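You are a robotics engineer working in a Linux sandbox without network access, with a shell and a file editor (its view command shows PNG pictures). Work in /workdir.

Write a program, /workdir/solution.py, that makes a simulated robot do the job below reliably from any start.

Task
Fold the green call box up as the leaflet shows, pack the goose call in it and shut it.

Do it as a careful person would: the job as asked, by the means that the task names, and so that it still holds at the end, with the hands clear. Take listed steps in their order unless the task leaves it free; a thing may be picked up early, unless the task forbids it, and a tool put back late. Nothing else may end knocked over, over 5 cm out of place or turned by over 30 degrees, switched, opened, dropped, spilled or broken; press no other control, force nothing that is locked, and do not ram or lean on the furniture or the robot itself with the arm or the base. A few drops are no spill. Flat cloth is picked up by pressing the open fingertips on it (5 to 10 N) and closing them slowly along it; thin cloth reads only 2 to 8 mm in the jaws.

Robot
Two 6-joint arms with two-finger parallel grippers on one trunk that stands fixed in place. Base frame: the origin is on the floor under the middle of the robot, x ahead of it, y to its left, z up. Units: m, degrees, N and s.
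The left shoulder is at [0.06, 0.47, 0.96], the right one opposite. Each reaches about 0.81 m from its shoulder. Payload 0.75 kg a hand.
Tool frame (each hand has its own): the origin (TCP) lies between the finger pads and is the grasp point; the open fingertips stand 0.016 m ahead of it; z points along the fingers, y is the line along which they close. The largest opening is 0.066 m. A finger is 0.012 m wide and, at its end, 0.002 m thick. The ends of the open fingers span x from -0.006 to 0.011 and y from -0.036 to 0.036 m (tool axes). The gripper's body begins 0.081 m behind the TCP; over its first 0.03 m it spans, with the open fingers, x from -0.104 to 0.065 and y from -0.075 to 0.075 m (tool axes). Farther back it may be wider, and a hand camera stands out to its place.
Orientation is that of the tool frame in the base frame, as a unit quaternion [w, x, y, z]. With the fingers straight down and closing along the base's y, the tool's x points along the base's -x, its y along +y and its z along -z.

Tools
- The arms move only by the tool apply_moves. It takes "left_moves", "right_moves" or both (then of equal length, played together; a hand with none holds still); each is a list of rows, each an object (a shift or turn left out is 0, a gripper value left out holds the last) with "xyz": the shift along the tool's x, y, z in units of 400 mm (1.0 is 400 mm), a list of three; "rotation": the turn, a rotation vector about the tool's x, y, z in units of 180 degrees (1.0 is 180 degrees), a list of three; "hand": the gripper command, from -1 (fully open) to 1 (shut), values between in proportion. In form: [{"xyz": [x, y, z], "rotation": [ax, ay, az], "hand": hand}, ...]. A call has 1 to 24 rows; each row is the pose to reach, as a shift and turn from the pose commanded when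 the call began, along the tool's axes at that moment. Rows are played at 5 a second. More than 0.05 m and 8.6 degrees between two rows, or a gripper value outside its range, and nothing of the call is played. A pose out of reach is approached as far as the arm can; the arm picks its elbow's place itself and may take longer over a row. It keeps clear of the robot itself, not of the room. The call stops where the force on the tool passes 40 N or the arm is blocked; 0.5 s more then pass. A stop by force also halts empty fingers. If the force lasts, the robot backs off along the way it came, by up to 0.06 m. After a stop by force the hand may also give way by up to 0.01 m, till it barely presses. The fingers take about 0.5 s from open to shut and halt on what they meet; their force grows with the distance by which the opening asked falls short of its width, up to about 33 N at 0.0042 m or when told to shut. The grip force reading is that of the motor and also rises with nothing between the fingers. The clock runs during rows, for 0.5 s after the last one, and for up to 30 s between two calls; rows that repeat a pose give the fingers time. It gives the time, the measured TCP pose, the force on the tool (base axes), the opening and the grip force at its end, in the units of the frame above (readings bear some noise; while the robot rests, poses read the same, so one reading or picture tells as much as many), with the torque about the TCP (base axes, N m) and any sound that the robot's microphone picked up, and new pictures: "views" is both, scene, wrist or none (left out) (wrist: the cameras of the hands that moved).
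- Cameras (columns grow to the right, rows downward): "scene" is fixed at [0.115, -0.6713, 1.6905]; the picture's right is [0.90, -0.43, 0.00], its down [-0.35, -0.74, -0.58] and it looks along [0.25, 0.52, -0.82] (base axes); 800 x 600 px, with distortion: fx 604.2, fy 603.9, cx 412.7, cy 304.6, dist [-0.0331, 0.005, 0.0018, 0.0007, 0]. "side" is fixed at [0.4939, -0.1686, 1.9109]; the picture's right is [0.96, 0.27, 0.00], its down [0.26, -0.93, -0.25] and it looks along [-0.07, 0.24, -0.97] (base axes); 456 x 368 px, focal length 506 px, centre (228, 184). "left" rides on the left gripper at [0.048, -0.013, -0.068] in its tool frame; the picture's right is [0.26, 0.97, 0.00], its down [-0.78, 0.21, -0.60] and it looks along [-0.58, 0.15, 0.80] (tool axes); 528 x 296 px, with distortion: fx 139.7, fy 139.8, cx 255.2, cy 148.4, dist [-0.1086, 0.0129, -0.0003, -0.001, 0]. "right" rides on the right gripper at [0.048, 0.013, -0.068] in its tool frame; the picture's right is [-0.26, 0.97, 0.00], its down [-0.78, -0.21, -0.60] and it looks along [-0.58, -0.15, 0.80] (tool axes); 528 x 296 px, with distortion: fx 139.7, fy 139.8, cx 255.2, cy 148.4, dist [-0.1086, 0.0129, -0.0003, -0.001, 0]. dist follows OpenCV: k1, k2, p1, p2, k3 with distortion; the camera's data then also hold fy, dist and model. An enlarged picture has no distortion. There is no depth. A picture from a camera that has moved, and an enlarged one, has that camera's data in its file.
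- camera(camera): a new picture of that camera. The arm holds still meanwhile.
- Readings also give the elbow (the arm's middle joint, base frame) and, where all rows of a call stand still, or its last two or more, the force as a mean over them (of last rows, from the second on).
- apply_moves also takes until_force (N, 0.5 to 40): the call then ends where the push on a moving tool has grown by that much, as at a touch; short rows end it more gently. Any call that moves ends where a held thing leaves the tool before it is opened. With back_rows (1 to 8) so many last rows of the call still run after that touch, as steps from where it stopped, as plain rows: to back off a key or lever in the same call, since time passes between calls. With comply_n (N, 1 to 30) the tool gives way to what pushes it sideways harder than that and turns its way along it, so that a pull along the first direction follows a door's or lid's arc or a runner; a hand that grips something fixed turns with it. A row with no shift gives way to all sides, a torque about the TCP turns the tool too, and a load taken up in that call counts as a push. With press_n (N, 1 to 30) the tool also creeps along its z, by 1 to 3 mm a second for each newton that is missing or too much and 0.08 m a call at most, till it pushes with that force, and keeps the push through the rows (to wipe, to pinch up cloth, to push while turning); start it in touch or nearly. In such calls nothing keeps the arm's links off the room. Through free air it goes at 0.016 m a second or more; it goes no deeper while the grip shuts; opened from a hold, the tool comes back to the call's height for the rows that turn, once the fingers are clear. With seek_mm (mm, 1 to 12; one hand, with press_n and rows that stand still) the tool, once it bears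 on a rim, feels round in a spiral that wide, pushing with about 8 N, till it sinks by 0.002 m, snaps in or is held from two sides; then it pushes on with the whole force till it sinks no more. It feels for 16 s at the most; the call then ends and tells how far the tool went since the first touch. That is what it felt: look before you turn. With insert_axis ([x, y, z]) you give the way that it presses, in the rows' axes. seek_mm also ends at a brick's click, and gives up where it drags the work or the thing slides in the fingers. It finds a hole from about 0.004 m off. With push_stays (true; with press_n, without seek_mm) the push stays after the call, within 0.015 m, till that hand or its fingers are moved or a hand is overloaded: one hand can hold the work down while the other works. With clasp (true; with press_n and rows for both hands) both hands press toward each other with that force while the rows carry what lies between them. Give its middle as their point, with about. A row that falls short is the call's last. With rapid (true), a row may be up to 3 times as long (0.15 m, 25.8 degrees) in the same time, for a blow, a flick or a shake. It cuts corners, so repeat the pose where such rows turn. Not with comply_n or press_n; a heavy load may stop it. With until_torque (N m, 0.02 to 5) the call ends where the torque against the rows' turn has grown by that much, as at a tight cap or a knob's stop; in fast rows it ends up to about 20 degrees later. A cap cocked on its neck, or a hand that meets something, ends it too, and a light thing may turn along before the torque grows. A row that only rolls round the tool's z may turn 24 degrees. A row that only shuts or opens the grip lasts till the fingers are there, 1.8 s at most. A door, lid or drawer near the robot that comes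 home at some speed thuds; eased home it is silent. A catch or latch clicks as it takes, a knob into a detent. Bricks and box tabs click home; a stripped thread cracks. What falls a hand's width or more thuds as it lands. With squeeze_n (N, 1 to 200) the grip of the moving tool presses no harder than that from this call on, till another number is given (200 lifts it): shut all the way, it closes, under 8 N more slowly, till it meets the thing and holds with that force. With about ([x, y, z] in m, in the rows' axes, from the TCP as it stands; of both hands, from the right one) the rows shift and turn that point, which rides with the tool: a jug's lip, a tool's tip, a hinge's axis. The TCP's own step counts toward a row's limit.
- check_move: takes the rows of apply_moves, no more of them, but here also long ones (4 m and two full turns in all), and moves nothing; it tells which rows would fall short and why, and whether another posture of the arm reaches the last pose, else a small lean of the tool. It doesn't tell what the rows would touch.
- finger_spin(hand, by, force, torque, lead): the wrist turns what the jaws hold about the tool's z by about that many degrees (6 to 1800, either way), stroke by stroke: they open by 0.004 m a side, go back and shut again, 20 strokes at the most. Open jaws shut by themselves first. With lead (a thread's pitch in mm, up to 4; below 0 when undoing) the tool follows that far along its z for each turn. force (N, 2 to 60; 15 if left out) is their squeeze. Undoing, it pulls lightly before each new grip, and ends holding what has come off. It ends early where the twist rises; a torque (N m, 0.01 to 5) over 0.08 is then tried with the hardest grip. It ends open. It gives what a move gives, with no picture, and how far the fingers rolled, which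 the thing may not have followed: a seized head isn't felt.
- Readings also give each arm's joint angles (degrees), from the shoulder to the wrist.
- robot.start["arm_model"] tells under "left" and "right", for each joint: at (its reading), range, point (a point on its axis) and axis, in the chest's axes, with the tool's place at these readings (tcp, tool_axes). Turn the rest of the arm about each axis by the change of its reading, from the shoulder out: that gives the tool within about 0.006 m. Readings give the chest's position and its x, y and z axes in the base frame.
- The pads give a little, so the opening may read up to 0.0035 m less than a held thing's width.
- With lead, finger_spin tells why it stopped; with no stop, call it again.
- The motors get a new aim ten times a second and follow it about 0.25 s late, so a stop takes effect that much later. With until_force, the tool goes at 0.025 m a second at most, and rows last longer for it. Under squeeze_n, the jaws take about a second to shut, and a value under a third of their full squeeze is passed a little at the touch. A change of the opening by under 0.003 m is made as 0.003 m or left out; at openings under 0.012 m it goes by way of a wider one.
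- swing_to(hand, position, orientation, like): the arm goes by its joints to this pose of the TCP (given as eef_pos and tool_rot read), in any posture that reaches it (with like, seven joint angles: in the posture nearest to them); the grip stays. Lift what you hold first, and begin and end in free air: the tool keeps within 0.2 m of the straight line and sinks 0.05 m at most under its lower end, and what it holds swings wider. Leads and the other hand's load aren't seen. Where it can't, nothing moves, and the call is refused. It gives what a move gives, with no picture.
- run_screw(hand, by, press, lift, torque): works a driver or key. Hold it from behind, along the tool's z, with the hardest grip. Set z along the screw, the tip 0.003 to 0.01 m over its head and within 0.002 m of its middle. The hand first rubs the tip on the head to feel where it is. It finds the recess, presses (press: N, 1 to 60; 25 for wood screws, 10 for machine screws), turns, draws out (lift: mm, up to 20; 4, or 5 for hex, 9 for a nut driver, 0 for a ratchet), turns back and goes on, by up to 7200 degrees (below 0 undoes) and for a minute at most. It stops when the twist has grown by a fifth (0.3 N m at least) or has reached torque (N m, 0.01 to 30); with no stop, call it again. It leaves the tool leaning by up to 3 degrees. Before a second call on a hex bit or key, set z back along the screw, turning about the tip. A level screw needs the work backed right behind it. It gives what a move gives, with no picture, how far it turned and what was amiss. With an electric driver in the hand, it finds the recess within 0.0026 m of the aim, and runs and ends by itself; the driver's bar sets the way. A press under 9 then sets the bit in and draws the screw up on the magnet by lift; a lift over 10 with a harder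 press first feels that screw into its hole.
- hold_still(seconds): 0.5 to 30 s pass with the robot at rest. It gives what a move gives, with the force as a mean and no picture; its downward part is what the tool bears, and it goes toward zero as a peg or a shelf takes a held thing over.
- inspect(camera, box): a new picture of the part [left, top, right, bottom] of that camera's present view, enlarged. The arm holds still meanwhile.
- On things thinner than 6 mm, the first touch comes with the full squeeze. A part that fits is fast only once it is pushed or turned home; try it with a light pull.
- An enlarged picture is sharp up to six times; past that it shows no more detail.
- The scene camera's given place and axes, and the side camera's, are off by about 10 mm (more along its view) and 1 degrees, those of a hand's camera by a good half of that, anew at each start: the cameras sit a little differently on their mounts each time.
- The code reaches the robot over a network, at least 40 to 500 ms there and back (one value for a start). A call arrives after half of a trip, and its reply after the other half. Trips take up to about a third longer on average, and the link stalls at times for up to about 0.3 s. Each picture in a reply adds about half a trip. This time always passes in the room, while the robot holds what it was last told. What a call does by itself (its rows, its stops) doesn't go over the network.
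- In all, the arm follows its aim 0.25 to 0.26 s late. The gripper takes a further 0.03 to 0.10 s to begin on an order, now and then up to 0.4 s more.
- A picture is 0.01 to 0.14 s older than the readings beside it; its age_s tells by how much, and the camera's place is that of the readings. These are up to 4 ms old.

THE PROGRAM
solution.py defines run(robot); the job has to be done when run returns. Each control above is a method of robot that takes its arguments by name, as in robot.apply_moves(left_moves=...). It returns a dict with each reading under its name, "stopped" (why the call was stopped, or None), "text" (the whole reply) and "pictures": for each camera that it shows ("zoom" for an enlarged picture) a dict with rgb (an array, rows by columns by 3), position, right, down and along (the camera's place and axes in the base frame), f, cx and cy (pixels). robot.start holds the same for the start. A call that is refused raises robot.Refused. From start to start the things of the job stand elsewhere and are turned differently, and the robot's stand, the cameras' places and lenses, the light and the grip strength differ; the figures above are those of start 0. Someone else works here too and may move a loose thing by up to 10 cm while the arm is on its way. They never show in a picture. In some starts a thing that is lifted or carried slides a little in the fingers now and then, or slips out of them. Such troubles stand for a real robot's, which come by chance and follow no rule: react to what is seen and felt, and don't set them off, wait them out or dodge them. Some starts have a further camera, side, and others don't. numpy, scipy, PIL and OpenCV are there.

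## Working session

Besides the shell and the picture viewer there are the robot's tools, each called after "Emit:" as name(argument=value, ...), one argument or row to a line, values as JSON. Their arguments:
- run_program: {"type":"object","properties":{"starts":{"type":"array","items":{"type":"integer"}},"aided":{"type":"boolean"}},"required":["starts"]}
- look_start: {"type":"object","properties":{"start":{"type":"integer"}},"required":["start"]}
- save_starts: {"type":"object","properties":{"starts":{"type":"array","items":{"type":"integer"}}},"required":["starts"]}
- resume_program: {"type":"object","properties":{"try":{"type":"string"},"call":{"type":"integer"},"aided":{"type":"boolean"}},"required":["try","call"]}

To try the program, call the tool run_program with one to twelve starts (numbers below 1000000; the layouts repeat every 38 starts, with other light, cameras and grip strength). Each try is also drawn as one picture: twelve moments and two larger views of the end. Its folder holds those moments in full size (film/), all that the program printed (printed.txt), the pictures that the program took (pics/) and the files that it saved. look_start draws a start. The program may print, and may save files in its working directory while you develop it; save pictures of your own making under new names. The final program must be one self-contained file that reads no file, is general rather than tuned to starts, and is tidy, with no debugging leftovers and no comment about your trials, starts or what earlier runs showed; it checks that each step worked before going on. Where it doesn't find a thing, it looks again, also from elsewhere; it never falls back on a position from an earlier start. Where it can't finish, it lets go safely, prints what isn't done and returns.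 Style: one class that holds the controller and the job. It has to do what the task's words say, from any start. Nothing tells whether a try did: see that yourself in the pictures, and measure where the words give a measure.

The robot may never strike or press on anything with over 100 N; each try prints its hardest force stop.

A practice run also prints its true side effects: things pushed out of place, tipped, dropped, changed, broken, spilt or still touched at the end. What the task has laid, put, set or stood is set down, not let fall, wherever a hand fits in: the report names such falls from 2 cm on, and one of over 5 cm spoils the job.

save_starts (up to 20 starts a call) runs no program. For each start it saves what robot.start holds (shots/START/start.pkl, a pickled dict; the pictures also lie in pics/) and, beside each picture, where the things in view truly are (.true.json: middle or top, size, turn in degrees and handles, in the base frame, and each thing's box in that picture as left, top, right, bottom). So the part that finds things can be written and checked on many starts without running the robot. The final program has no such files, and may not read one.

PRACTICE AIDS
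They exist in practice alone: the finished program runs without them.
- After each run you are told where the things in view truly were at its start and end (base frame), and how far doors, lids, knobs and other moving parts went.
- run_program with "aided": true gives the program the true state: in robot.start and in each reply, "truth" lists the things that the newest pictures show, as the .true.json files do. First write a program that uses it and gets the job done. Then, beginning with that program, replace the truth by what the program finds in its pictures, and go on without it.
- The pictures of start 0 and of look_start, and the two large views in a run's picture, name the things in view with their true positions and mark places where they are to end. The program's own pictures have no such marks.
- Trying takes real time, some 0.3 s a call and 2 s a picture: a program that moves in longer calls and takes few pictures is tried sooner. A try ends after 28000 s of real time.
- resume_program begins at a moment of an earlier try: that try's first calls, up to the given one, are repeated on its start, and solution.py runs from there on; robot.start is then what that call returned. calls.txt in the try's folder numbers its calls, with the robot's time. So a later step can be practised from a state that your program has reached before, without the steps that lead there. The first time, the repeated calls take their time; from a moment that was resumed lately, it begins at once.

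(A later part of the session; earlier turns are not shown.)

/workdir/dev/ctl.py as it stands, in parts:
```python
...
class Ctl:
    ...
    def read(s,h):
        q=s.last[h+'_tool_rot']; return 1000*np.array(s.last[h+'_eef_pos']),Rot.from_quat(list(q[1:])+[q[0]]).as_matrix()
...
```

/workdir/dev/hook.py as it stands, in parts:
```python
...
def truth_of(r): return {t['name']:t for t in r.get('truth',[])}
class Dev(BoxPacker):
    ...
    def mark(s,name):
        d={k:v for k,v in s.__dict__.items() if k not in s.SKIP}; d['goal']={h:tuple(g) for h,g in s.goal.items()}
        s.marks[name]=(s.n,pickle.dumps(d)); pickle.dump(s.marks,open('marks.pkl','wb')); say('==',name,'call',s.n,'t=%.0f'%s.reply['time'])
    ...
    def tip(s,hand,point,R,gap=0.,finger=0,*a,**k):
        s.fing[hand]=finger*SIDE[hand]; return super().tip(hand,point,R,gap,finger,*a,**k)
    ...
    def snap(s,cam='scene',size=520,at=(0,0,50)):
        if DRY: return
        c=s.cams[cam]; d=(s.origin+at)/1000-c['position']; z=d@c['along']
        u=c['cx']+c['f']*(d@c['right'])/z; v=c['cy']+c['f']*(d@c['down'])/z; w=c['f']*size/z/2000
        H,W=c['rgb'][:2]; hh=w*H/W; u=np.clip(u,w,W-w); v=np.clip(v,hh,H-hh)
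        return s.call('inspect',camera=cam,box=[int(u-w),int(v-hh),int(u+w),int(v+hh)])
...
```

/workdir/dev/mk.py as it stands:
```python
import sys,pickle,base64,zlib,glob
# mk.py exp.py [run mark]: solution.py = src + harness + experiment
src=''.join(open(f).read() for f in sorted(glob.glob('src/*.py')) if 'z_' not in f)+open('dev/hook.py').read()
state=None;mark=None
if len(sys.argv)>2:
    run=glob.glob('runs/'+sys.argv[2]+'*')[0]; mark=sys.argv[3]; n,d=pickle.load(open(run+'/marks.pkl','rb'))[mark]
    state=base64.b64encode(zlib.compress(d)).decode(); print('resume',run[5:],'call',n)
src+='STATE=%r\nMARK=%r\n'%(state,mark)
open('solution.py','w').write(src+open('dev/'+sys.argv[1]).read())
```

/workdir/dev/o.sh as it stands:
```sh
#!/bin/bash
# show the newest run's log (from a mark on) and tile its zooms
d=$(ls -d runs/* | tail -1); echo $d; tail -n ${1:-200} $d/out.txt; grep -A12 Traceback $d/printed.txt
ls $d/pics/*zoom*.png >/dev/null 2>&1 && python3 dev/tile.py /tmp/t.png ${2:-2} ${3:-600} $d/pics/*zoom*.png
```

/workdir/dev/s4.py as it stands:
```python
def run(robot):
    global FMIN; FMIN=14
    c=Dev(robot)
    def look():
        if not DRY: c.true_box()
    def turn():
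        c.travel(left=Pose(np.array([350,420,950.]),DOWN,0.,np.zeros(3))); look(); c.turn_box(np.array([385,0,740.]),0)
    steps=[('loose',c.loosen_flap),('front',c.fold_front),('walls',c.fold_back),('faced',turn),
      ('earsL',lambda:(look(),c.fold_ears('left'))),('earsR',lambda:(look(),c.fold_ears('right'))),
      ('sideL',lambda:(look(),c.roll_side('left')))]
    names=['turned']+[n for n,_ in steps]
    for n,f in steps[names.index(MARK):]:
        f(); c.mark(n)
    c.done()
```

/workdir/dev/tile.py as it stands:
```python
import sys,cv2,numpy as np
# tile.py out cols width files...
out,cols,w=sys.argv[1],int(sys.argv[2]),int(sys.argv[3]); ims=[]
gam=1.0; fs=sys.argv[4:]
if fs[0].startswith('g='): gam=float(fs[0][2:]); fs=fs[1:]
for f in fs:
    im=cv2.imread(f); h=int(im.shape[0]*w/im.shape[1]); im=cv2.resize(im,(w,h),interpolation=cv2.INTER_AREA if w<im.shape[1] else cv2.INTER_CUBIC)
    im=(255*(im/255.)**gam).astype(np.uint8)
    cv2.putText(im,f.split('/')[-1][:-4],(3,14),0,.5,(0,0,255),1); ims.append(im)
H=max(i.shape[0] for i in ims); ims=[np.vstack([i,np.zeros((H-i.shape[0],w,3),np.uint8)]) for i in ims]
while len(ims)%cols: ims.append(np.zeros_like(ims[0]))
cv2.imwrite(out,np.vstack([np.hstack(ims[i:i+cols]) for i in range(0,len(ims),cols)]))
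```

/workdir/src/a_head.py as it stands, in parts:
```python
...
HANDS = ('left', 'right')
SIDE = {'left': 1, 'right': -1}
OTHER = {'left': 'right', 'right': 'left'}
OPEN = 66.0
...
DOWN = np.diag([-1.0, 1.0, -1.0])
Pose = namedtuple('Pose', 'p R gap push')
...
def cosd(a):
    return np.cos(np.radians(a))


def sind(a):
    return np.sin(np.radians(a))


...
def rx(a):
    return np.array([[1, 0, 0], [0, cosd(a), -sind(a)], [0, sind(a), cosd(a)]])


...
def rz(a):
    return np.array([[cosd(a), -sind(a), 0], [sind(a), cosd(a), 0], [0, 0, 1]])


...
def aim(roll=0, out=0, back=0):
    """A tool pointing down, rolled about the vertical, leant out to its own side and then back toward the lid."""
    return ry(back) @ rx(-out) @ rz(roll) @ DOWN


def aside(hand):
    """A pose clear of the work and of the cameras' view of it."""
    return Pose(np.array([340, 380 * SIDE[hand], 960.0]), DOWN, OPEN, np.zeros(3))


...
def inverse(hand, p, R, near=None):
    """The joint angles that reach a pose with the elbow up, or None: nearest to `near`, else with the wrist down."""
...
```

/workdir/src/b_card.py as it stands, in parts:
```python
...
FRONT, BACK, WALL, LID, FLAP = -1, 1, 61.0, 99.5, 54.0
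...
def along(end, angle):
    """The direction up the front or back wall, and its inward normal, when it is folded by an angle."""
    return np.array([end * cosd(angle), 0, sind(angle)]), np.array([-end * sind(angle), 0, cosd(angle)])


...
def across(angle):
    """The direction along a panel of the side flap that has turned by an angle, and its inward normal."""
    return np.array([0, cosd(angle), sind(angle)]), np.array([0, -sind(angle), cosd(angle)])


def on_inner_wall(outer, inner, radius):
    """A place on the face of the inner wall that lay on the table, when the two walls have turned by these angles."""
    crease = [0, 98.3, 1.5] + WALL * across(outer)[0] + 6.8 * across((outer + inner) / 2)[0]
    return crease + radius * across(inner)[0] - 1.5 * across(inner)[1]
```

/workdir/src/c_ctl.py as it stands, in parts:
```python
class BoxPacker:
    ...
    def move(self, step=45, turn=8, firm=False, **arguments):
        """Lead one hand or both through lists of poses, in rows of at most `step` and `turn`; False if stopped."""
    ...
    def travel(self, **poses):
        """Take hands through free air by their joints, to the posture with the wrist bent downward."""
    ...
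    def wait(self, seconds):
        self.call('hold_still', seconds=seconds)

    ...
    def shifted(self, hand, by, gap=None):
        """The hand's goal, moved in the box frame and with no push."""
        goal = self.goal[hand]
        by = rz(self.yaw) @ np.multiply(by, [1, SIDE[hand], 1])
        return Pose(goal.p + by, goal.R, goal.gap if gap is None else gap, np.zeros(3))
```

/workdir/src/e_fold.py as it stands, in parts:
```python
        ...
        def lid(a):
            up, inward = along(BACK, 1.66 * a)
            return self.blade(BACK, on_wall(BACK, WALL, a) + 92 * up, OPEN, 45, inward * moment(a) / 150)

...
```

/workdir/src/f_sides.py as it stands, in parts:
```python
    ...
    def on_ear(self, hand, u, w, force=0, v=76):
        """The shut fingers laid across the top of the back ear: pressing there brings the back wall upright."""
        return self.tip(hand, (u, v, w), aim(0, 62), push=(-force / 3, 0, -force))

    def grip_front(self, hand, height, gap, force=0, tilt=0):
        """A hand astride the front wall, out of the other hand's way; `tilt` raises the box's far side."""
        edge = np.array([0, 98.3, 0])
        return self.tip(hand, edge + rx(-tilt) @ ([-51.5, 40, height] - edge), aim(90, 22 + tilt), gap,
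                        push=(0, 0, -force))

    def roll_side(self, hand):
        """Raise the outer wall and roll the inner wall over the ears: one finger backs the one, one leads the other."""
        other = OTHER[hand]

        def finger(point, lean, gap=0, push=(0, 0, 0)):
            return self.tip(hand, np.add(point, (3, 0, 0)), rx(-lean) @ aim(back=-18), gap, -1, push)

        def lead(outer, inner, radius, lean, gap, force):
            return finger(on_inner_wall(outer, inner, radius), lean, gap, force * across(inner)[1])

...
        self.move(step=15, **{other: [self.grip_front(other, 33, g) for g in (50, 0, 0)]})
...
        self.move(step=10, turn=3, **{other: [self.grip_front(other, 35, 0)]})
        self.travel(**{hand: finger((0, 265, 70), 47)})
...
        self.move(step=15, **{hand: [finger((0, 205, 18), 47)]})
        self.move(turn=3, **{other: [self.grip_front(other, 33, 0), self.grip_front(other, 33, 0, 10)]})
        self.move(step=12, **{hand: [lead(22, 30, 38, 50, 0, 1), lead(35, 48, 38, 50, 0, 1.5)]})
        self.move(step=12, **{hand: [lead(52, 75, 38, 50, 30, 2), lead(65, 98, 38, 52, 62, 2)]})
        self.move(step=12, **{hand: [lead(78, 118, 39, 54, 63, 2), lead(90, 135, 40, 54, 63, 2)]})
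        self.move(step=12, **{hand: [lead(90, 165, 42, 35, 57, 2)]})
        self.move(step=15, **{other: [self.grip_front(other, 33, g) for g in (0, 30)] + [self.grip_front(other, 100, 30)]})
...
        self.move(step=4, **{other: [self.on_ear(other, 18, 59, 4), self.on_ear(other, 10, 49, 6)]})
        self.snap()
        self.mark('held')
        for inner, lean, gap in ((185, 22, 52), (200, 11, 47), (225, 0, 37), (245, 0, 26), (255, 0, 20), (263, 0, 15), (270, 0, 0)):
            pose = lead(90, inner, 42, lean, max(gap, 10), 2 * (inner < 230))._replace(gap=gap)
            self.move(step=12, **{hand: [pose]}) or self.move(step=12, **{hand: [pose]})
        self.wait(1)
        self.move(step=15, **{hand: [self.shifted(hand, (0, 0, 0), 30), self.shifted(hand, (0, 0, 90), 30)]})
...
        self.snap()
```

Emit:
resume_program(
  try="037_start8",
  call=123,
  aided=true,
)

```text
start 8: the program ran to its end; ended at 352 s after 16 calls; force stops 0; side effects: none; picture: runs/039_start8/film.png
truly, at the start (base frame, m): green call box middle [0.348, 0.035, 0.741], turned -90.0 degrees; goose call middle [0.434, -0.28, 0.756], turned -23.0 degrees; green call box inside top [0.352, 0.035, 0.743], turned -90.0 degrees; green call box left outer wall middle [0.348, 0.164, 0.741], turned to -0.0 degrees (shut 90.0, open 0.0); green call box left front ear middle [0.267, 0.153, 0.741], turned to -0.0 degrees (shut 90.0, open 0.0); green call box left wall top middle [0.348, 0.198, 0.741], turned to -0.0 degrees (shut 90.0, open 0.0); green call box left back ear middle [0.428, 0.152, 0.741], turned to 0.0 degrees (shut 90.0, open 0.0); green call box front wall middle [0.266, 0.035, 0.741], turned to 0.0 degrees (shut 90.0, open 0.0); green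 call box left inner wall middle [0.348, 0.231, 0.741], turned to -0.0 degrees (shut 90.0, open 0.0); green call box right inner wall middle [0.347, -0.161, 0.741], turned to -0.0 degrees (shut 90.0, open 0.0); green call box right wall top middle [0.347, -0.128, 0.741], turned to -0.0 degrees (shut 90.0, open 0.0); green call box back wall middle [0.43, 0.035, 0.741], turned to -0.0 degrees (shut 90.0, open 0.0); green call box right outer wall middle [0.347, -0.094, 0.741], turned to -0.0 degrees (shut 90.0, open 0.0); green call box right front ear middle [0.267, -0.082, 0.741], turned to -0.0 degrees (shut 90.0, open 0.0); green call box left lid wing middle [0.51, 0.144, 0.741], turned to 0.0 degrees (shut 90.0, open 0.0); green call box right back ear middle [0.428, -0.083, 0.741], turned to 0.0 degrees (shut 90.0, open 0.0)
truly, at the end (base frame, m): green call box middle [0.393, -0.008, 0.742], turned -101.0 degrees; goose call middle [0.434, -0.28, 0.756], turned -21.0 degrees; green call box inside top [0.397, -0.009, 0.743], turned -101.0 degrees; green call box left wall top middle [0.411, 0.085, 0.802], turned to 94.9 degrees (shut 90.0, open 0.0); green call box left lid wing middle [0.477, 0.087, 0.851], turned to 0.0 degrees (shut 90.0, open 0.0); green call box right lid wing middle [0.435, -0.128, 0.851], turned to 0.1 degrees (shut 90.0, open 0.0); green call box left outer wall middle [0.412, 0.089, 0.772], turned to 89.6 degrees (shut 90.0, open 0.0); green call box left inner wall middle [0.411, 0.082, 0.772], turned to 84.4 degrees (shut 90.0, open 0.0); green call box left front ear middle [0.383, 0.091, 0.771], turned to 90.0 degrees (shut 90.0, open 0.0); green call box right front ear middle [0.347, -0.091, 0.771], turned to 103.1 degrees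 (shut 90.0, open 0.0); green call box right back ear middle [0.404, -0.105, 0.771], turned to 94.3 degrees (shut 90.0, open 0.0); green call box right outer wall middle [0.369, -0.135, 0.742], turned to 0.2 degrees (shut 90.0, open 0.0); green call box lid middle [0.456, -0.02, 0.851], turned to -14.6 degrees (shut 90.0, open 0.0); green call box right wall top middle [0.362, -0.168, 0.742], turned to 0.6 degrees (shut 90.0, open 0.0); green call box right inner wall middle [0.356, -0.2, 0.742], turned to 0.2 degrees (shut 90.0, open 0.0); green call box back wall middle [0.444, -0.018, 0.772], turned to 89.9 degrees (shut 90.0, open 0.0)
truly, parts that move: green call box left outer wall turns from 90 (shut) to 0 (open) degrees: -0 at the start, -0 to 90.6 on the way, 89.6 at the end; green call box left front ear turns from 90 (shut) to 0 (open) degrees: -0 at the start, -0 to 103.1 on the way, 90 at the end; green call box left wall top turns from 90 (shut) to 0 (open) degrees: -0 at the start, -0 to 98.8 on the way, 94.9 at the end; green call box left back ear turns from 90 (shut) to 0 (open) degrees: 0 at the start, 0 to 96 on the way, 89.7 at the end; green call box front wall turns from 90 (shut) to 0 (open) degrees: 0 at the start, 0 to 90.3 on the way, 90.1 at the end; green call box left inner wall turns from 90 (shut) to 0 (open) degrees: -0 at the start, -0 to 110.1 on the way, 84.4 at the end; green call box right inner wall turns from 90 (shut) to 0 (open) degrees: -0 at the start, -0 to 0.2 on the way, 0.2 at the end; green call box right wall top turns from 90 (shut) to 0 (open) degrees: -0 at the start, -0 to 0.8 on the way, 0.6 at the end
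```

```bash
cd /workdir && dev/o.sh 100 2 600 | cut -c1-200
```

```text
runs/039_start8
#124 L[4 62 36] e[0 0 -1] F[-9 8 4] | B=89 F=90 Lbe=96 Lfe=96 Li=38 Lo=90 Lt=99 Rbe=102 Rfe=105 Rt=1 box=(399,-9,741,-11)
    gap 37.0 0.2
#125 L[5 70 29] e[1 -2 3] F[3 -3 5] | B=90 Lbe=94 Lfe=94 Li=58 Rbe=104 Rfe=107 box=(399,-11,741,-12)
    gap 23.900000000000002 1.1
#126 L[3 90 31] e[-1 -5 1] g8.2 F[13 -14 -8] | Lbe=90 Lfe=90 Li=110 Lt=70 Rbe=105 Rfe=108 box=(398,-11,742,-11)
    gap 8.200000000000001 33.1
#127 L[2 90 32] e[-1 -5 2] g8.4 F[7 -7 -7] |
    gap 8.4 17.8
#128 L[2 90 32] e[-1 -5 2] g8.6 F[7 -9 -8] |
    gap 8.6 10.5
#129 L[1 91 26] e[-2 -4 0] g9.0 F[-3 -0 11] | Li=100 Lt=80 Rfe=107 box=(398,-11,741,-11) heard: click
    gap 9.0 9.9
#130 L[0 91 19] e[-3 -4 -3] g9.2 F[4 -7 13] | Lt=81
    gap 9.2 10.0
#131 L[-3 91 8] e[-6 -4 -10] g9.2 F[4 -5 13] | Li=98 Lt=83
    gap 9.2 10.5
#132 L[6 94 109] e[3 -1 1] F[-1 1 -7] | Li=97 Lt=82
    gap 29.6 0.1
#133 R[-8 124 108] e[2 -1 -2] g0.0 F[6 -6 -8] | Lid=-15 Rbe=94 Rfe=103 box=(397,-13,741,-11)
#134 L[0 83 71] e[0 1 -1] g0.0 F[-10 3 4] |
    gap 0.0 25.6
#135 L[0 82 64] e[0 1 -3] g0.0 F[-1 0 11] | Li=86 Lt=94
    gap 0.0 25.2
#136 L[0 83 63] e[0 1 -3] g0.0 F[5 -2 16] | Li=85
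    gap 0.0 25.8
#137 L[0 83 63] e[0 1 -3] g0.0 F[5 -1 27] |
    gap 0.0 25.4
#138 L[2 84 101] e[2 2 1] g0.0 F[-1 0 -7] | Li=84 Lt=95 box=(393,-8,742,-11)
    gap 0.0 25.8
```

```bash
cd /workdir && python3 - <<'EOF'
s=open('src/f_sides.py').read()
a=s.index("    def roll_side")
s=s[:a]+'''    def roll_side(self, hand):
        """Raise the outer wall and roll the inner wall over the ears: one finger backs the one, one leads the other."""
        other = OTHER[hand]

        def finger(point, lean, gap=0, push=(0, 0, 0)):
            return self.tip(hand, np.add(point, (3, 0, 0)), rx(-lean) @ aim(back=-18), gap, -1, push)

        def lead(*stages):
            return {hand: [finger(on_inner_wall(outer, inner, radius), lean, gap, 2 * across(inner)[1])
                           for outer, inner, radius, lean, gap in stages]}

        def astride(height, gap, force=0):
            return self.tip(hand, (3, 95, height), aim(back=-18), gap, push=(0, 0, -force))

        def let_go():
            self.move(step=15, **{other: [self.grip_front(other, w, g) for w, g in ((33, 0), (33, 30), (100, 30))]})

        self.travel(**{hand: aside(hand), other: self.grip_front(other, 100, 50)})
        self.move(step=15, **{other: [self.grip_front(other, 33, g) for g in (50, 0, 0)]})
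        self.origin, self.yaw = np.array([400, 0, self.origin[2]]), -11 * SIDE[hand]
        self.move(step=10, turn=3, **{other: [self.grip_front(other, 35, 0)]})
        self.travel(**{hand: finger((0, 265, 70), 47)})
        self.move(step=15, turn=3, **{other: [self.grip_front(other, 33, 0, 2, 13)], hand: [finger((0, 255, 18), 47)]})
        self.move(step=15, **{hand: [finger((0, 205, 18), 47)]})
        self.move(turn=3, **{other: [self.grip_front(other, 33, 0), self.grip_front(other, 33, 0, 10)]})
        self.move(step=12, **lead((22, 30, 38, 50, 0), (35, 48, 38, 50, 0), (52, 75, 38, 50, 30), (65, 98, 38, 52, 62)))
        self.move(step=12, **lead((78, 118, 39, 54, 63), (90, 135, 40, 54, 63), (90, 165, 42, 35, 57)))
        if hand == 'left':
            let_go()
            self.travel(**{other: self.on_ear(other, -10, 110, v=125)})
            self.move(**{other: [self.on_ear(other, 24, 72)]})
            self.move(step=4, **{other: [self.on_ear(other, 18, 59, 4), self.on_ear(other, 11, 50, 5)]})
        for stages in (((90, 185, 42, 22, 52), (90, 200, 42, 11, 47)), ((90, 225, 42, 0, 37),), ((90, 245, 42, 0, 26),)):
            self.move(step=12, **lead(*stages)) or self.move(step=12, **lead(stages[-1]))
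        self.move(**{hand: [astride(32, 0)] * 3})
        self.move(**{hand: [astride(32, 0)] * 2}, squeeze_n=9)
        self.move(step=2, **{hand: [astride(28, 0, 6), astride(20, 0, 9)]})
        self.move(step=15, **{hand: [astride(20, 30), astride(100, 30)]}, squeeze_n=200)
        if hand == 'left':
            self.move(**{other: [self.on_ear(other, 10, 70), self.on_ear(other, -10, 110, v=125)]})
        self.move(**{hand: [finger((0, 84, 100), 25), finger((0, 92, 72), 20)]})
        self.move(step=3, **{hand: [finger((0, 92, 64), 20, 0, (0, 0, -10))] * 2})
        self.move(**{hand: [finger((0, 92, 110), 20)]})
        if hand == 'right':
            let_go()
        self.snap()
'''
open('src/f_sides.py','w').write(s)
s=open('dev/s4.py').read()
s=s.replace("c.roll_side('left')))]","c.roll_side('left'))),('sideR',lambda:(look(),c.roll_side('right')))]")
open('dev/s4.py','w').write(s)
EOF
python3 dev/mk.py s4.py 033 earsR && python3 dev/dry.py 8
```

```text
resume 033_start8 call 106
  #119 {'left jump': -23}
== sideL call 130 t=47
  #139 {'right jump': -23}
== sideR call 150 t=85
time 85 calls 44
```

```bash
cd /workdir && python3 - <<'EOF'
s=open('src/f_sides.py').read()
s=s.replace('''        self.move(**{hand: [finger((0, 84, 100), 25), finger((0, 92, 72), 20)]})
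        self.move(step=3, **{hand: [finger((0, 92, 64), 20, 0, (0, 0, -10))] * 2})
        self.move(**{hand: [finger((0, 92, 110), 20)]})
''','''        self.move(**{hand: [self.on_ear(hand, -5, 110, v=82), self.on_ear(hand, -5, 74, v=82)]})
        self.move(step=3, **{hand: [self.on_ear(hand, -5, 65, 8, 82)] * 2})
        self.move(**{hand: [self.on_ear(hand, -5, 110, v=110)]})
''').replace("push=(-force / 3, 0, -force)","push=(0, 0, -force)")
open('src/f_sides.py','w').write(s)
EOF
python3 dev/mk.py s4.py 033 earsR && python3 dev/dry.py 8
```

```text
resume 033_start8 call 106
  #119 {'left jump': -23}
== sideL call 130 t=48
  #139 {'right jump': -23}
== sideR call 150 t=86
time 86 calls 44
```

Emit:
resume_program(
  try="033_start8",
  call=106,
  aided=true,
)

```text
start 8: the program ran to its end; ended at 389 s after 47 calls; force stops 0; side effects: none; picture: runs/040_start8/film.png
truly, at the start (base frame, m): green call box middle [0.348, 0.035, 0.741], turned -90.0 degrees; goose call middle [0.434, -0.28, 0.756], turned -23.0 degrees; green call box inside top [0.352, 0.035, 0.743], turned -90.0 degrees; green call box left outer wall middle [0.348, 0.164, 0.741], turned to -0.0 degrees (shut 90.0, open 0.0); green call box left front ear middle [0.267, 0.153, 0.741], turned to -0.0 degrees (shut 90.0, open 0.0); green call box left wall top middle [0.348, 0.198, 0.741], turned to -0.0 degrees (shut 90.0, open 0.0); green call box left back ear middle [0.428, 0.152, 0.741], turned to 0.0 degrees (shut 90.0, open 0.0); green call box front wall middle [0.266, 0.035, 0.741], turned to 0.0 degrees (shut 90.0, open 0.0); green call box left inner wall middle [0.348, 0.231, 0.741], turned to -0.0 degrees (shut 90.0, open 0.0); green call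 box right inner wall middle [0.347, -0.161, 0.741], turned to -0.0 degrees (shut 90.0, open 0.0); green call box right wall top middle [0.347, -0.128, 0.741], turned to -0.0 degrees (shut 90.0, open 0.0); green call box back wall middle [0.43, 0.035, 0.741], turned to -0.0 degrees (shut 90.0, open 0.0); green call box right outer wall middle [0.347, -0.094, 0.741], turned to -0.0 degrees (shut 90.0, open 0.0); green call box right front ear middle [0.267, -0.082, 0.741], turned to -0.0 degrees (shut 90.0, open 0.0); green call box left lid wing middle [0.51, 0.144, 0.741], turned to 0.0 degrees (shut 90.0, open 0.0); green call box right back ear middle [0.428, -0.083, 0.741], turned to 0.0 degrees (shut 90.0, open 0.0)
truly, at the end (base frame, m): green call box middle [0.401, 0.0, 0.741], turned -80.0 degrees; goose call middle [0.418, -0.244, 0.756], turned -3.0 degrees; green call box inside top [0.405, 0.001, 0.743], turned -80.0 degrees; green call box right wall top middle [0.418, -0.093, 0.802], turned to 93.9 degrees (shut 90.0, open 0.0); green call box right lid wing middle [0.482, -0.096, 0.851], turned to 0.1 degrees (shut 90.0, open 0.0); green call box left wall top middle [0.384, 0.094, 0.802], turned to 94.3 degrees (shut 90.0, open 0.0); green call box right outer wall middle [0.418, -0.097, 0.772], turned to 89.6 degrees (shut 90.0, open 0.0); green call box right inner wall middle [0.417, -0.09, 0.772], turned to 85.4 degrees (shut 90.0, open 0.0); green call box front wall middle [0.35, -0.009, 0.772], turned to 89.7 degrees (shut 90.0, open 0.0); green call box right front ear middle [0.389, -0.099, 0.771], turned to 89.4 degrees (shut 90.0, open 0.0); green call box right back ear middle [0.446, -0.088, 0.77], turned to 89.5 degrees (shut 90.0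, open 0.0); green call box left front ear middle [0.355, 0.089, 0.771], turned to 89.5 degrees (shut 90.0, open 0.0); green call box left inner wall middle [0.384, 0.09, 0.772], turned to 85.0 degrees (shut 90.0, open 0.0); green call box left outer wall middle [0.383, 0.097, 0.772], turned to 89.6 degrees (shut 90.0, open 0.0); green call box lid middle [0.463, 0.012, 0.851], turned to -14.6 degrees (shut 90.0, open 0.0); green call box left back ear middle [0.412, 0.099, 0.77], turned to 89.5 degrees (shut 90.0, open 0.0)
truly, parts that move: green call box left outer wall turns from 90 (shut) to 0 (open) degrees: -0 at the start, -0 to 90.8 on the way, 89.6 at the end; green call box left front ear turns from 90 (shut) to 0 (open) degrees: -0 at the start, -0 to 104.6 on the way, 89.5 at the end; green call box left wall top turns from 90 (shut) to 0 (open) degrees: -0 at the start, -0 to 98 on the way, 94.3 at the end; green call box left back ear turns from 90 (shut) to 0 (open) degrees: 0 at the start, 0 to 96.1 on the way, 89.5 at the end; green call box front wall turns from 90 (shut) to 0 (open) degrees: 0 at the start, 0 to 90.5 on the way, 89.7 at the end; green call box left inner wall turns from 90 (shut) to 0 (open) degrees: -0 at the start, -0 to 111.2 on the way, 85 at the end; green call box right inner wall turns from 90 (shut) to 0 (open) degrees: -0 at the start, -0 to 111.2 on the way, 85.4 at the end; green call box right wall top turns from 90 (shut) to 0 (open) degrees: -0 at the start, -0 to 99 on the way, 93.9 at the end
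```

```bash
cd /workdir && dev/o.sh 100 2 600 | cut -c1-200
```

```text
runs/040_start8
#107 L[-55 368 204] e[-0 -1 -1] R[-50 47 99] e[1 -1 0] | B=69 F=73 Lbe=96 Lfe=103 Lid=-15 Rbe=94 Rfe=103 box=(389,-2,741,-2)
#108 L[-65 379 204] e[-0 -1 -0] R[-49 39 101] e[2 -1 1] |
#109 R[-52 40 31] e[-0 -0 -2] g1.9 | B=70 F=90 box=(387,-2,741,-2)
#110 R[-50 39 35] e[1 -1 -0] g1.9 | F=88 box=(400,0,743,-11,2)
#111 L[3 267 69] e[0 2 -1] g0.0 |
#112 L[2 255 16] e[-1 0 -2] g0.0 R[-53 50 44] e[-2 1 -1] g1.9 | F=90 Ro=12 box=(396,-3,763,-10,12)
#113 L[2 206 16] e[-1 1 -2] g0.0 | box=(396,-4,763,-10,13)
#114 R[-51 42 31] e[1 2 -2] g1.9 F[-2 4 17] | Li=6 Lo=13 Lt=7 Ro=1 Rt=1 box=(399,-3,742,-12)
#115 L[0 118 103] e[-2 -3 1] | Lo=74
#116 L[6 56 81] e[2 2 0] | Lfe=105 Li=12 Lo=91 Lt=58 box=(399,-3,741,-12)
#117 R[-52 39 100] e[-1 -1 0] | Li=10 Ro=0 box=(398,-5,741,-12)
#118 R[-9 125 111] e[1 0 1] g0.0 | Lfe=104 Li=9 Lt=56 box=(398,-8,741,-12)
#119 R[24 78 71] e[-0 2 -1] g0.0 |
#120 R[4 76 46] e[-7 -0 -4] g0.0 | B=91 F=89 Lfe=103 Li=8 Lt=55 Rbe=100 box=(400,-10,741,-10)
#121 L[5 52 55] e[2 -1 1] | Li=15 Lo=90 Lt=95
#122 L[4 61 37] e[1 -0 0] | Lbe=91 Lfe=91 Li=48 Lo=89 Lt=98
#123 L[3 68 28] e[-0 -5 2] | Lbe=90 Lfe=90 Li=63 Rfe=102
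#124 L[2 88 33] e[-2 -6 1] g8.2 F[13 -14 -8] | Li=111 Lo=90 Lt=69 Rbe=95 Rfe=98 Ro=1 box=(400,-5,742,-10,1)
#125 L[1 89 33] e[-2 -6 1] g8.8 F[13 -14 -7] | Rbe=94 box=(400,-4,742,-10,1)
#126 L[-1 90 16] e[-4 -5 -4] g9.5 | Li=99 Lt=81 Rbe=93 Rfe=97 box=(400,-4,741,-10) heard: click
#127 L[3 94 102] e[0 -1 2] | Li=98
#128 R[-11 123 111] e[-1 -2 1] g0.0 | Rbe=92
#129 L[-5 82 71] e[0 -0 -3] g0.0 |
#130 L[-6 82 63] e[-1 -0 -2] g0.0 F[-4 1 18] | Li=85 Lt=94
#131 L[-5 111 110] e[0 1 0] g0.0 F[11 -3 -8] | Ro=0 Rt=0 box=(397,2,741,-10)
== sideL call 132 t=347
#133 L[-50 39 100] e[1 -1 0] R[8 388 205] e[0 2 1] |
#134 L[-53 40 31] e[-1 0 -2] g1.9 | box=(396,2,741,-10)
#135 L[-52 40 33] e[-0 0 -1] g1.9 F[9 -13 -8] | F=90 box=(400,-1,744,10)
#136 R[4 267 70] e[1 2 0] g0.0 |
#137 L[-53 49 43] e[-1 0 -3] g1.9 F[7 -10 -7] R[8 251 25] e[5 -4 7] g0.0 F[-7 -1 14] | box=(399,2,763,10,13)
#138 R[5 205 19] e[2 0 1] g0.0 | box=(399,3,763,10,13)
#139 L[-50 42 31] e[1 2 -2] g1.9 F[-0 3 14] | Ri=8 Ro=14 Rt=9 box=(402,2,742,11)
#140 R[2 119 102] e[-1 -2 0] | Ri=6 Ro=76 Rt=7
#141 R[5 56 82] e[2 2 1] | Ri=11 Ro=90 Rt=58
#142 R[4 55 52] e[1 2 -1] | Rbe=93 Ri=10 Rt=97
#143 R[4 63 38] e[1 1 1] | Ri=34 Rt=99 box=(402,2,741,11)
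#144 R[3 75 26] e[-0 3 -1] | Rfe=94 Ri=60 box=(402,2,742,12)
#145 R[-1 95 29] e[-3 0 -3] g8.2 F[12 -12 -11] | B=90 Rbe=90 Rfe=90 Ri=111 Rt=69 box=(401,0,742,10)
#146 R[-1 95 29] e[-4 0 -3] g8.6 F[9 -9 -11] |
#147 R[-1 96 14] e[-4 1 -6] g9.2 | Ri=98 Rt=82 box=(401,0,741,10) heard: click
#148 R[4 95 102] e[1 0 2] | Ri=97 box=(401,0,742,10)
#149 R[-5 84 73] e[0 1 -1] g0.0 |
#150 R[-7 84 62] e[-2 2 -3] g0.0 F[-7 2 15] | Ri=85 Rt=94 box=(401,0,741,10)
#151 R[-4 111 110] e[1 1 -0] g0.0 F[12 -4 -9] | Rfe=89 box=(401,0,742,10)
#152 L[-52 40 100] e[-0 -0 0] | box=(401,0,741,10)
== sideR call 153 t=389
```

View /tmp/t.png

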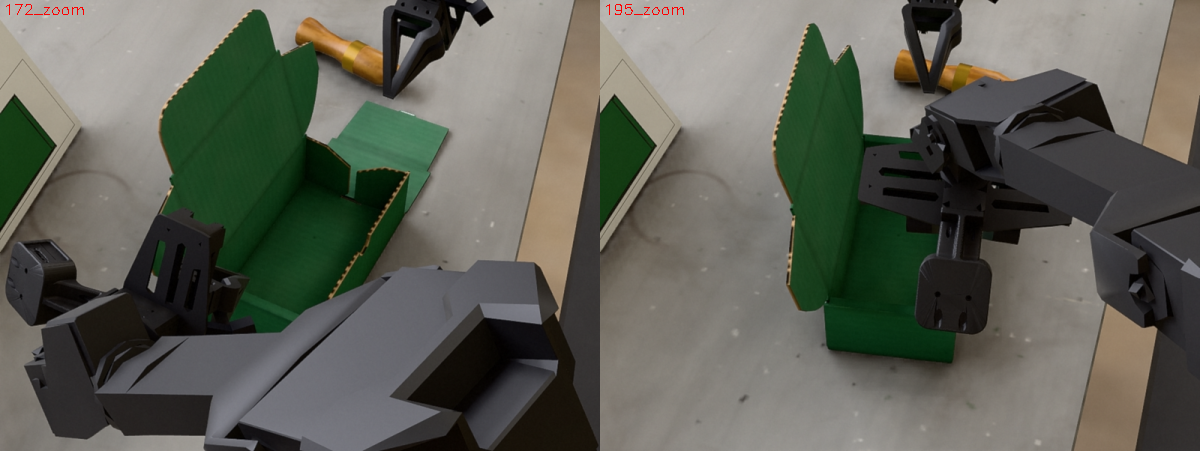

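```bash
cd /workdir && cat >> src/b_card.py <<'EOF'


def on_lid(lid, length, inside=0.0, v=0.0):
    """A place this far up the lid and inside its middle plane, when the lid is shut by an angle."""
    up, inward = along(BACK, 90 + lid)
    return [51.5, v, 1.5 + WALL] + length * up + inside * inward


def on_flap(lid, flap, radius):
    """A place on the outer face of the tuck flap."""
    up, inward = along(BACK, 90 + lid + flap)
    return on_lid(lid, LID) + radius * up - 1.5 * inward
EOF
cat > src/g_lid.py <<'EOF'

    # ---------------------------------------------------------------- the call and the lid

    def over_call(self, centre, heading, height, gap):
        """The right hand astride the call, with the wrist as near the middle of its range as may be."""
        def pose(turn):
            R = rz(heading + turn) @ DOWN
            return Pose(centre + [0, 0, 6 + height] - 2.5 * R[:, 0], R, float(gap), np.zeros(3))

        return min(map(pose, (0, 180)), key=lambda p: abs(inverse('right', p.p, p.R)[5]))

    def take_call(self, centre, heading):
        self.travel(right=self.over_call(centre, heading, 90, OPEN))
        self.move(step=15, right=[self.over_call(centre, heading, 0, g) for g in (OPEN, OPEN, 0, 0)])
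        self.move(step=25, right=[self.over_call(centre, heading, 130, 0)])

    def pack_call(self):
        def held(u, height, gap=0):
            return self.tip('right', (u, 0, 19 + height), aim(-90, 0, -22), gap, depth=10)

        self.travel(right=held(-40, 110))
        self.move(step=20, right=[held(4, 60), held(11, 15)])
        self.move(step=4, right=[held(11, 0), held(11, 0)])
        self.snap()
        self.move(step=20, right=[held(11, 0, 40), held(11, 0, 40), held(-5, 50, 40), held(-50, 120, 40)])

    def hold_front(self, hand, origin, yaw, v=40, lean=22):
        self.travel(**{hand: self.grip_front(hand, 100, 50, v=v, lean=lean)})
        self.move(step=15, **{hand: [self.grip_front(hand, 33, g, v=v, lean=lean) for g in (50, 0, 0)]})
        self.origin, self.yaw = np.r_[origin, self.origin[2]], yaw
        self.move(step=10, turn=3, **{hand: [self.grip_front(hand, w, 0, f, v=v, lean=lean) for w, f in ((35, 0), (33, 10))]})

    def leave(self, hand):
        self.move(step=15, **{hand: [self.shifted(hand, (0, 0, 0)), self.shifted(hand, (0, 0, 0), 30),
                                     self.shifted(hand, (-5, 0, 70), 30)]})
        self.travel(**{hand: aside(hand)})

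    def bend_flap(self, hand):
        """Crease the tuck flap with the open fingers as a fork: one on the lid, one behind the flap."""
        def fork(lid, length, lean, gap, inside=1.5):
            return self.tip(hand, on_lid(lid, length, inside, 45), aim(90, 0, -lean), gap, 1)

        self.travel(**{hand: fork(-15, 160, 30, OPEN, 50)})
        self.move(step=15, **{hand: [fork(-15, 150, 30, OPEN, 20), fork(-15, 90, 30, OPEN, 10), fork(-17, 86, 35, OPEN)]})
        for lean, gap in ((45, 45), (60, 30), (75, 20), (88, 16)):
            self.move(**{hand: [fork(-20, 86, lean, gap)]})
        self.snap()
        self.move(**{hand: [fork(-18, 86, 75, OPEN), fork(-15, 90, 70, OPEN, 75)]})

    def fold_wing(self, hand):
        """Fold a wing round onto the lid and pinch it there, so that it springs back no further than square."""
        def finger(angle, gap, clear, radius=36):
            place = on_lid(-15, 55, radius * sind(angle) - clear * cosd(angle), 86.9 + radius * cosd(angle) + clear * sind(angle))
            return self.tip(hand, place, aim(-90, 68, 15), gap, -1)

        self.travel(**{hand: finger(0, 50, 20, 95)})
        self.move(step=15, **{hand: [finger(0, 50, 20)]})
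        for stages in (((0, 50, 4), (20, 50, 4), (40, 50, 4), (60, 50, 3)), ((80, 50, 2), (100, 48, 2), (115, 42, 2)),
                       ((130, 32, 1.5), (145, 24, 1.5), (160, 16, 1.5))):
            route = [finger(*stage) for stage in stages]
            self.move(step=10, **{hand: route}) or self.move(step=10, **{hand: route[-1:]})
        self.wait(6)
        self.snap()
        self.move(step=15, **{hand: [finger(140, 40, 3), finger(110, 50, 3), finger(80, 50, 6), finger(30, 50, 10, 90)]})

    def shut_lid(self):
        """Lead the flap in behind the front wall with one finger while the other follows the lid."""
        def backstop(u, w=40):
            return self.tip('right', (u, 15, w), rz(-30) @ aim(-90, 55))

        def fingers(lid, flap, lean, gap, force):
            return self.tip('left', on_flap(lid, flap, 32), aim(90, 10, -lean), gap, 1, force * along(BACK, 90 + lid + flap)[1])

        def press(w, force=0):
            return self.tip('left', (-30, 0, w), aim(0, 0, -20), 50, push=(0, 0, -force))

        start = fingers(-15, 55, 20, OPEN, 0)
        self.travel(right=self.tip('right', (100, 130, 80), rz(-30) @ aim(-90, 55)),
                    left=start._replace(p=start.p + rz(self.yaw) @ [-20, 0, 40]))
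        self.move(step=20, right=[backstop(80), backstop(57)], left=[start])
        for stage in ((0, 80, 10, 60, 4), (20, 95, 0, 46, 7), (40, 106, 0, 46, 9), (52, 114, 0, 52, 11), (62, 114, 3, 62, 11),
                      (68, 110, 9, 64, 9)):
            self.move(step=8, left=[fingers(*stage)])
        self.snap()
        self.mark('tucked')
        self.move(step=8, left=[self.shifted('left', (-10, 0, 0)), self.shifted('left', (-12, 0, 50))])
        self.move(left=[press(125)])
        self.move(step=6, left=[press(80), press(64, 10), press(64, 10)])
        self.wait(10)
        self.move(left=[press(110)], right=[backstop(80), self.tip('right', (100, 130, 80), rz(-30) @ aim(-90, 55))])
        self.travel(**{h: aside(h) for h in HANDS})
        self.wait(5)
        self.snap()
EOF
python3 - <<'EOF'
s=open('src/f_sides.py').read()
s=s.replace("force=0, tilt=0):","force=0, tilt=0, v=40, lean=22):").replace("[-51.5, 40, height] - edge), aim(90, 22 + tilt)","[-51.5, v, height] - edge), aim(90, lean + tilt)")
open('src/f_sides.py','w').write(s)
s=open('dev/s4.py').read()
s=s.replace("c.roll_side('right')))]","""c.roll_side('right'))),
      ('packed',pack),('flap',lambda:(look(),c.hold_front('right',(390,0),0),c.bend_flap('left'))),('wingL',lambda:c.fold_wing('left')),
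      ('wingR',lambda:(c.leave('right'),look(),c.hold_front('left',(375,30),0,15,14),c.fold_wing('right'),c.leave('left'))),('shut',lambda:(look(),c.shut_lid()))]""")
s=s.replace("    steps=[","""    def pack():
        c.travel(left=aside('left')); t=truth_of(c.reply)['goose call']
        c.take_call(np.array(t['centre'])*1000,t['yaw']); look(); c.pack_call()
    steps=[""")
open('dev/s4.py','w').write(s)
s=open('dev/hook.py').read()
s=s.replace("            o+=' |'","            b=T.get('goose call')\n            if b: now['call']=(*[round(1000*x) for x in b['centre']],round(b['yaw']))+((b['tilt'],) if b['tilt'] else ())\n            o+=' |'")
open('dev/hook.py','w').write(s)
EOF
python3 dev/mk.py s4.py 040 sideR && python3 dev/dry.py 8
```

```text
resume 040_start8 call 153
== packed call 161 t=21
  #166 {'left limit j5': 2}
  #167 {'left limit j5': -24}
  #168 {'left limit j5': -43}
  #169 {'left limit j5': -54}
  #170 {'left limit j5': -47}
== flap call 171 t=42
  #171 {'left limit j5': -26}
== wingL call 179 t=67
== wingR call 194 t=107
  #195 {'right limit j1': 0}
  #196 {'hands': 15}
  #197 {'hands': 17}
== tucked call 202 t=122
  #206 {'right limit j1': 0}
== shut call 209 t=151
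time 151 calls 56
```

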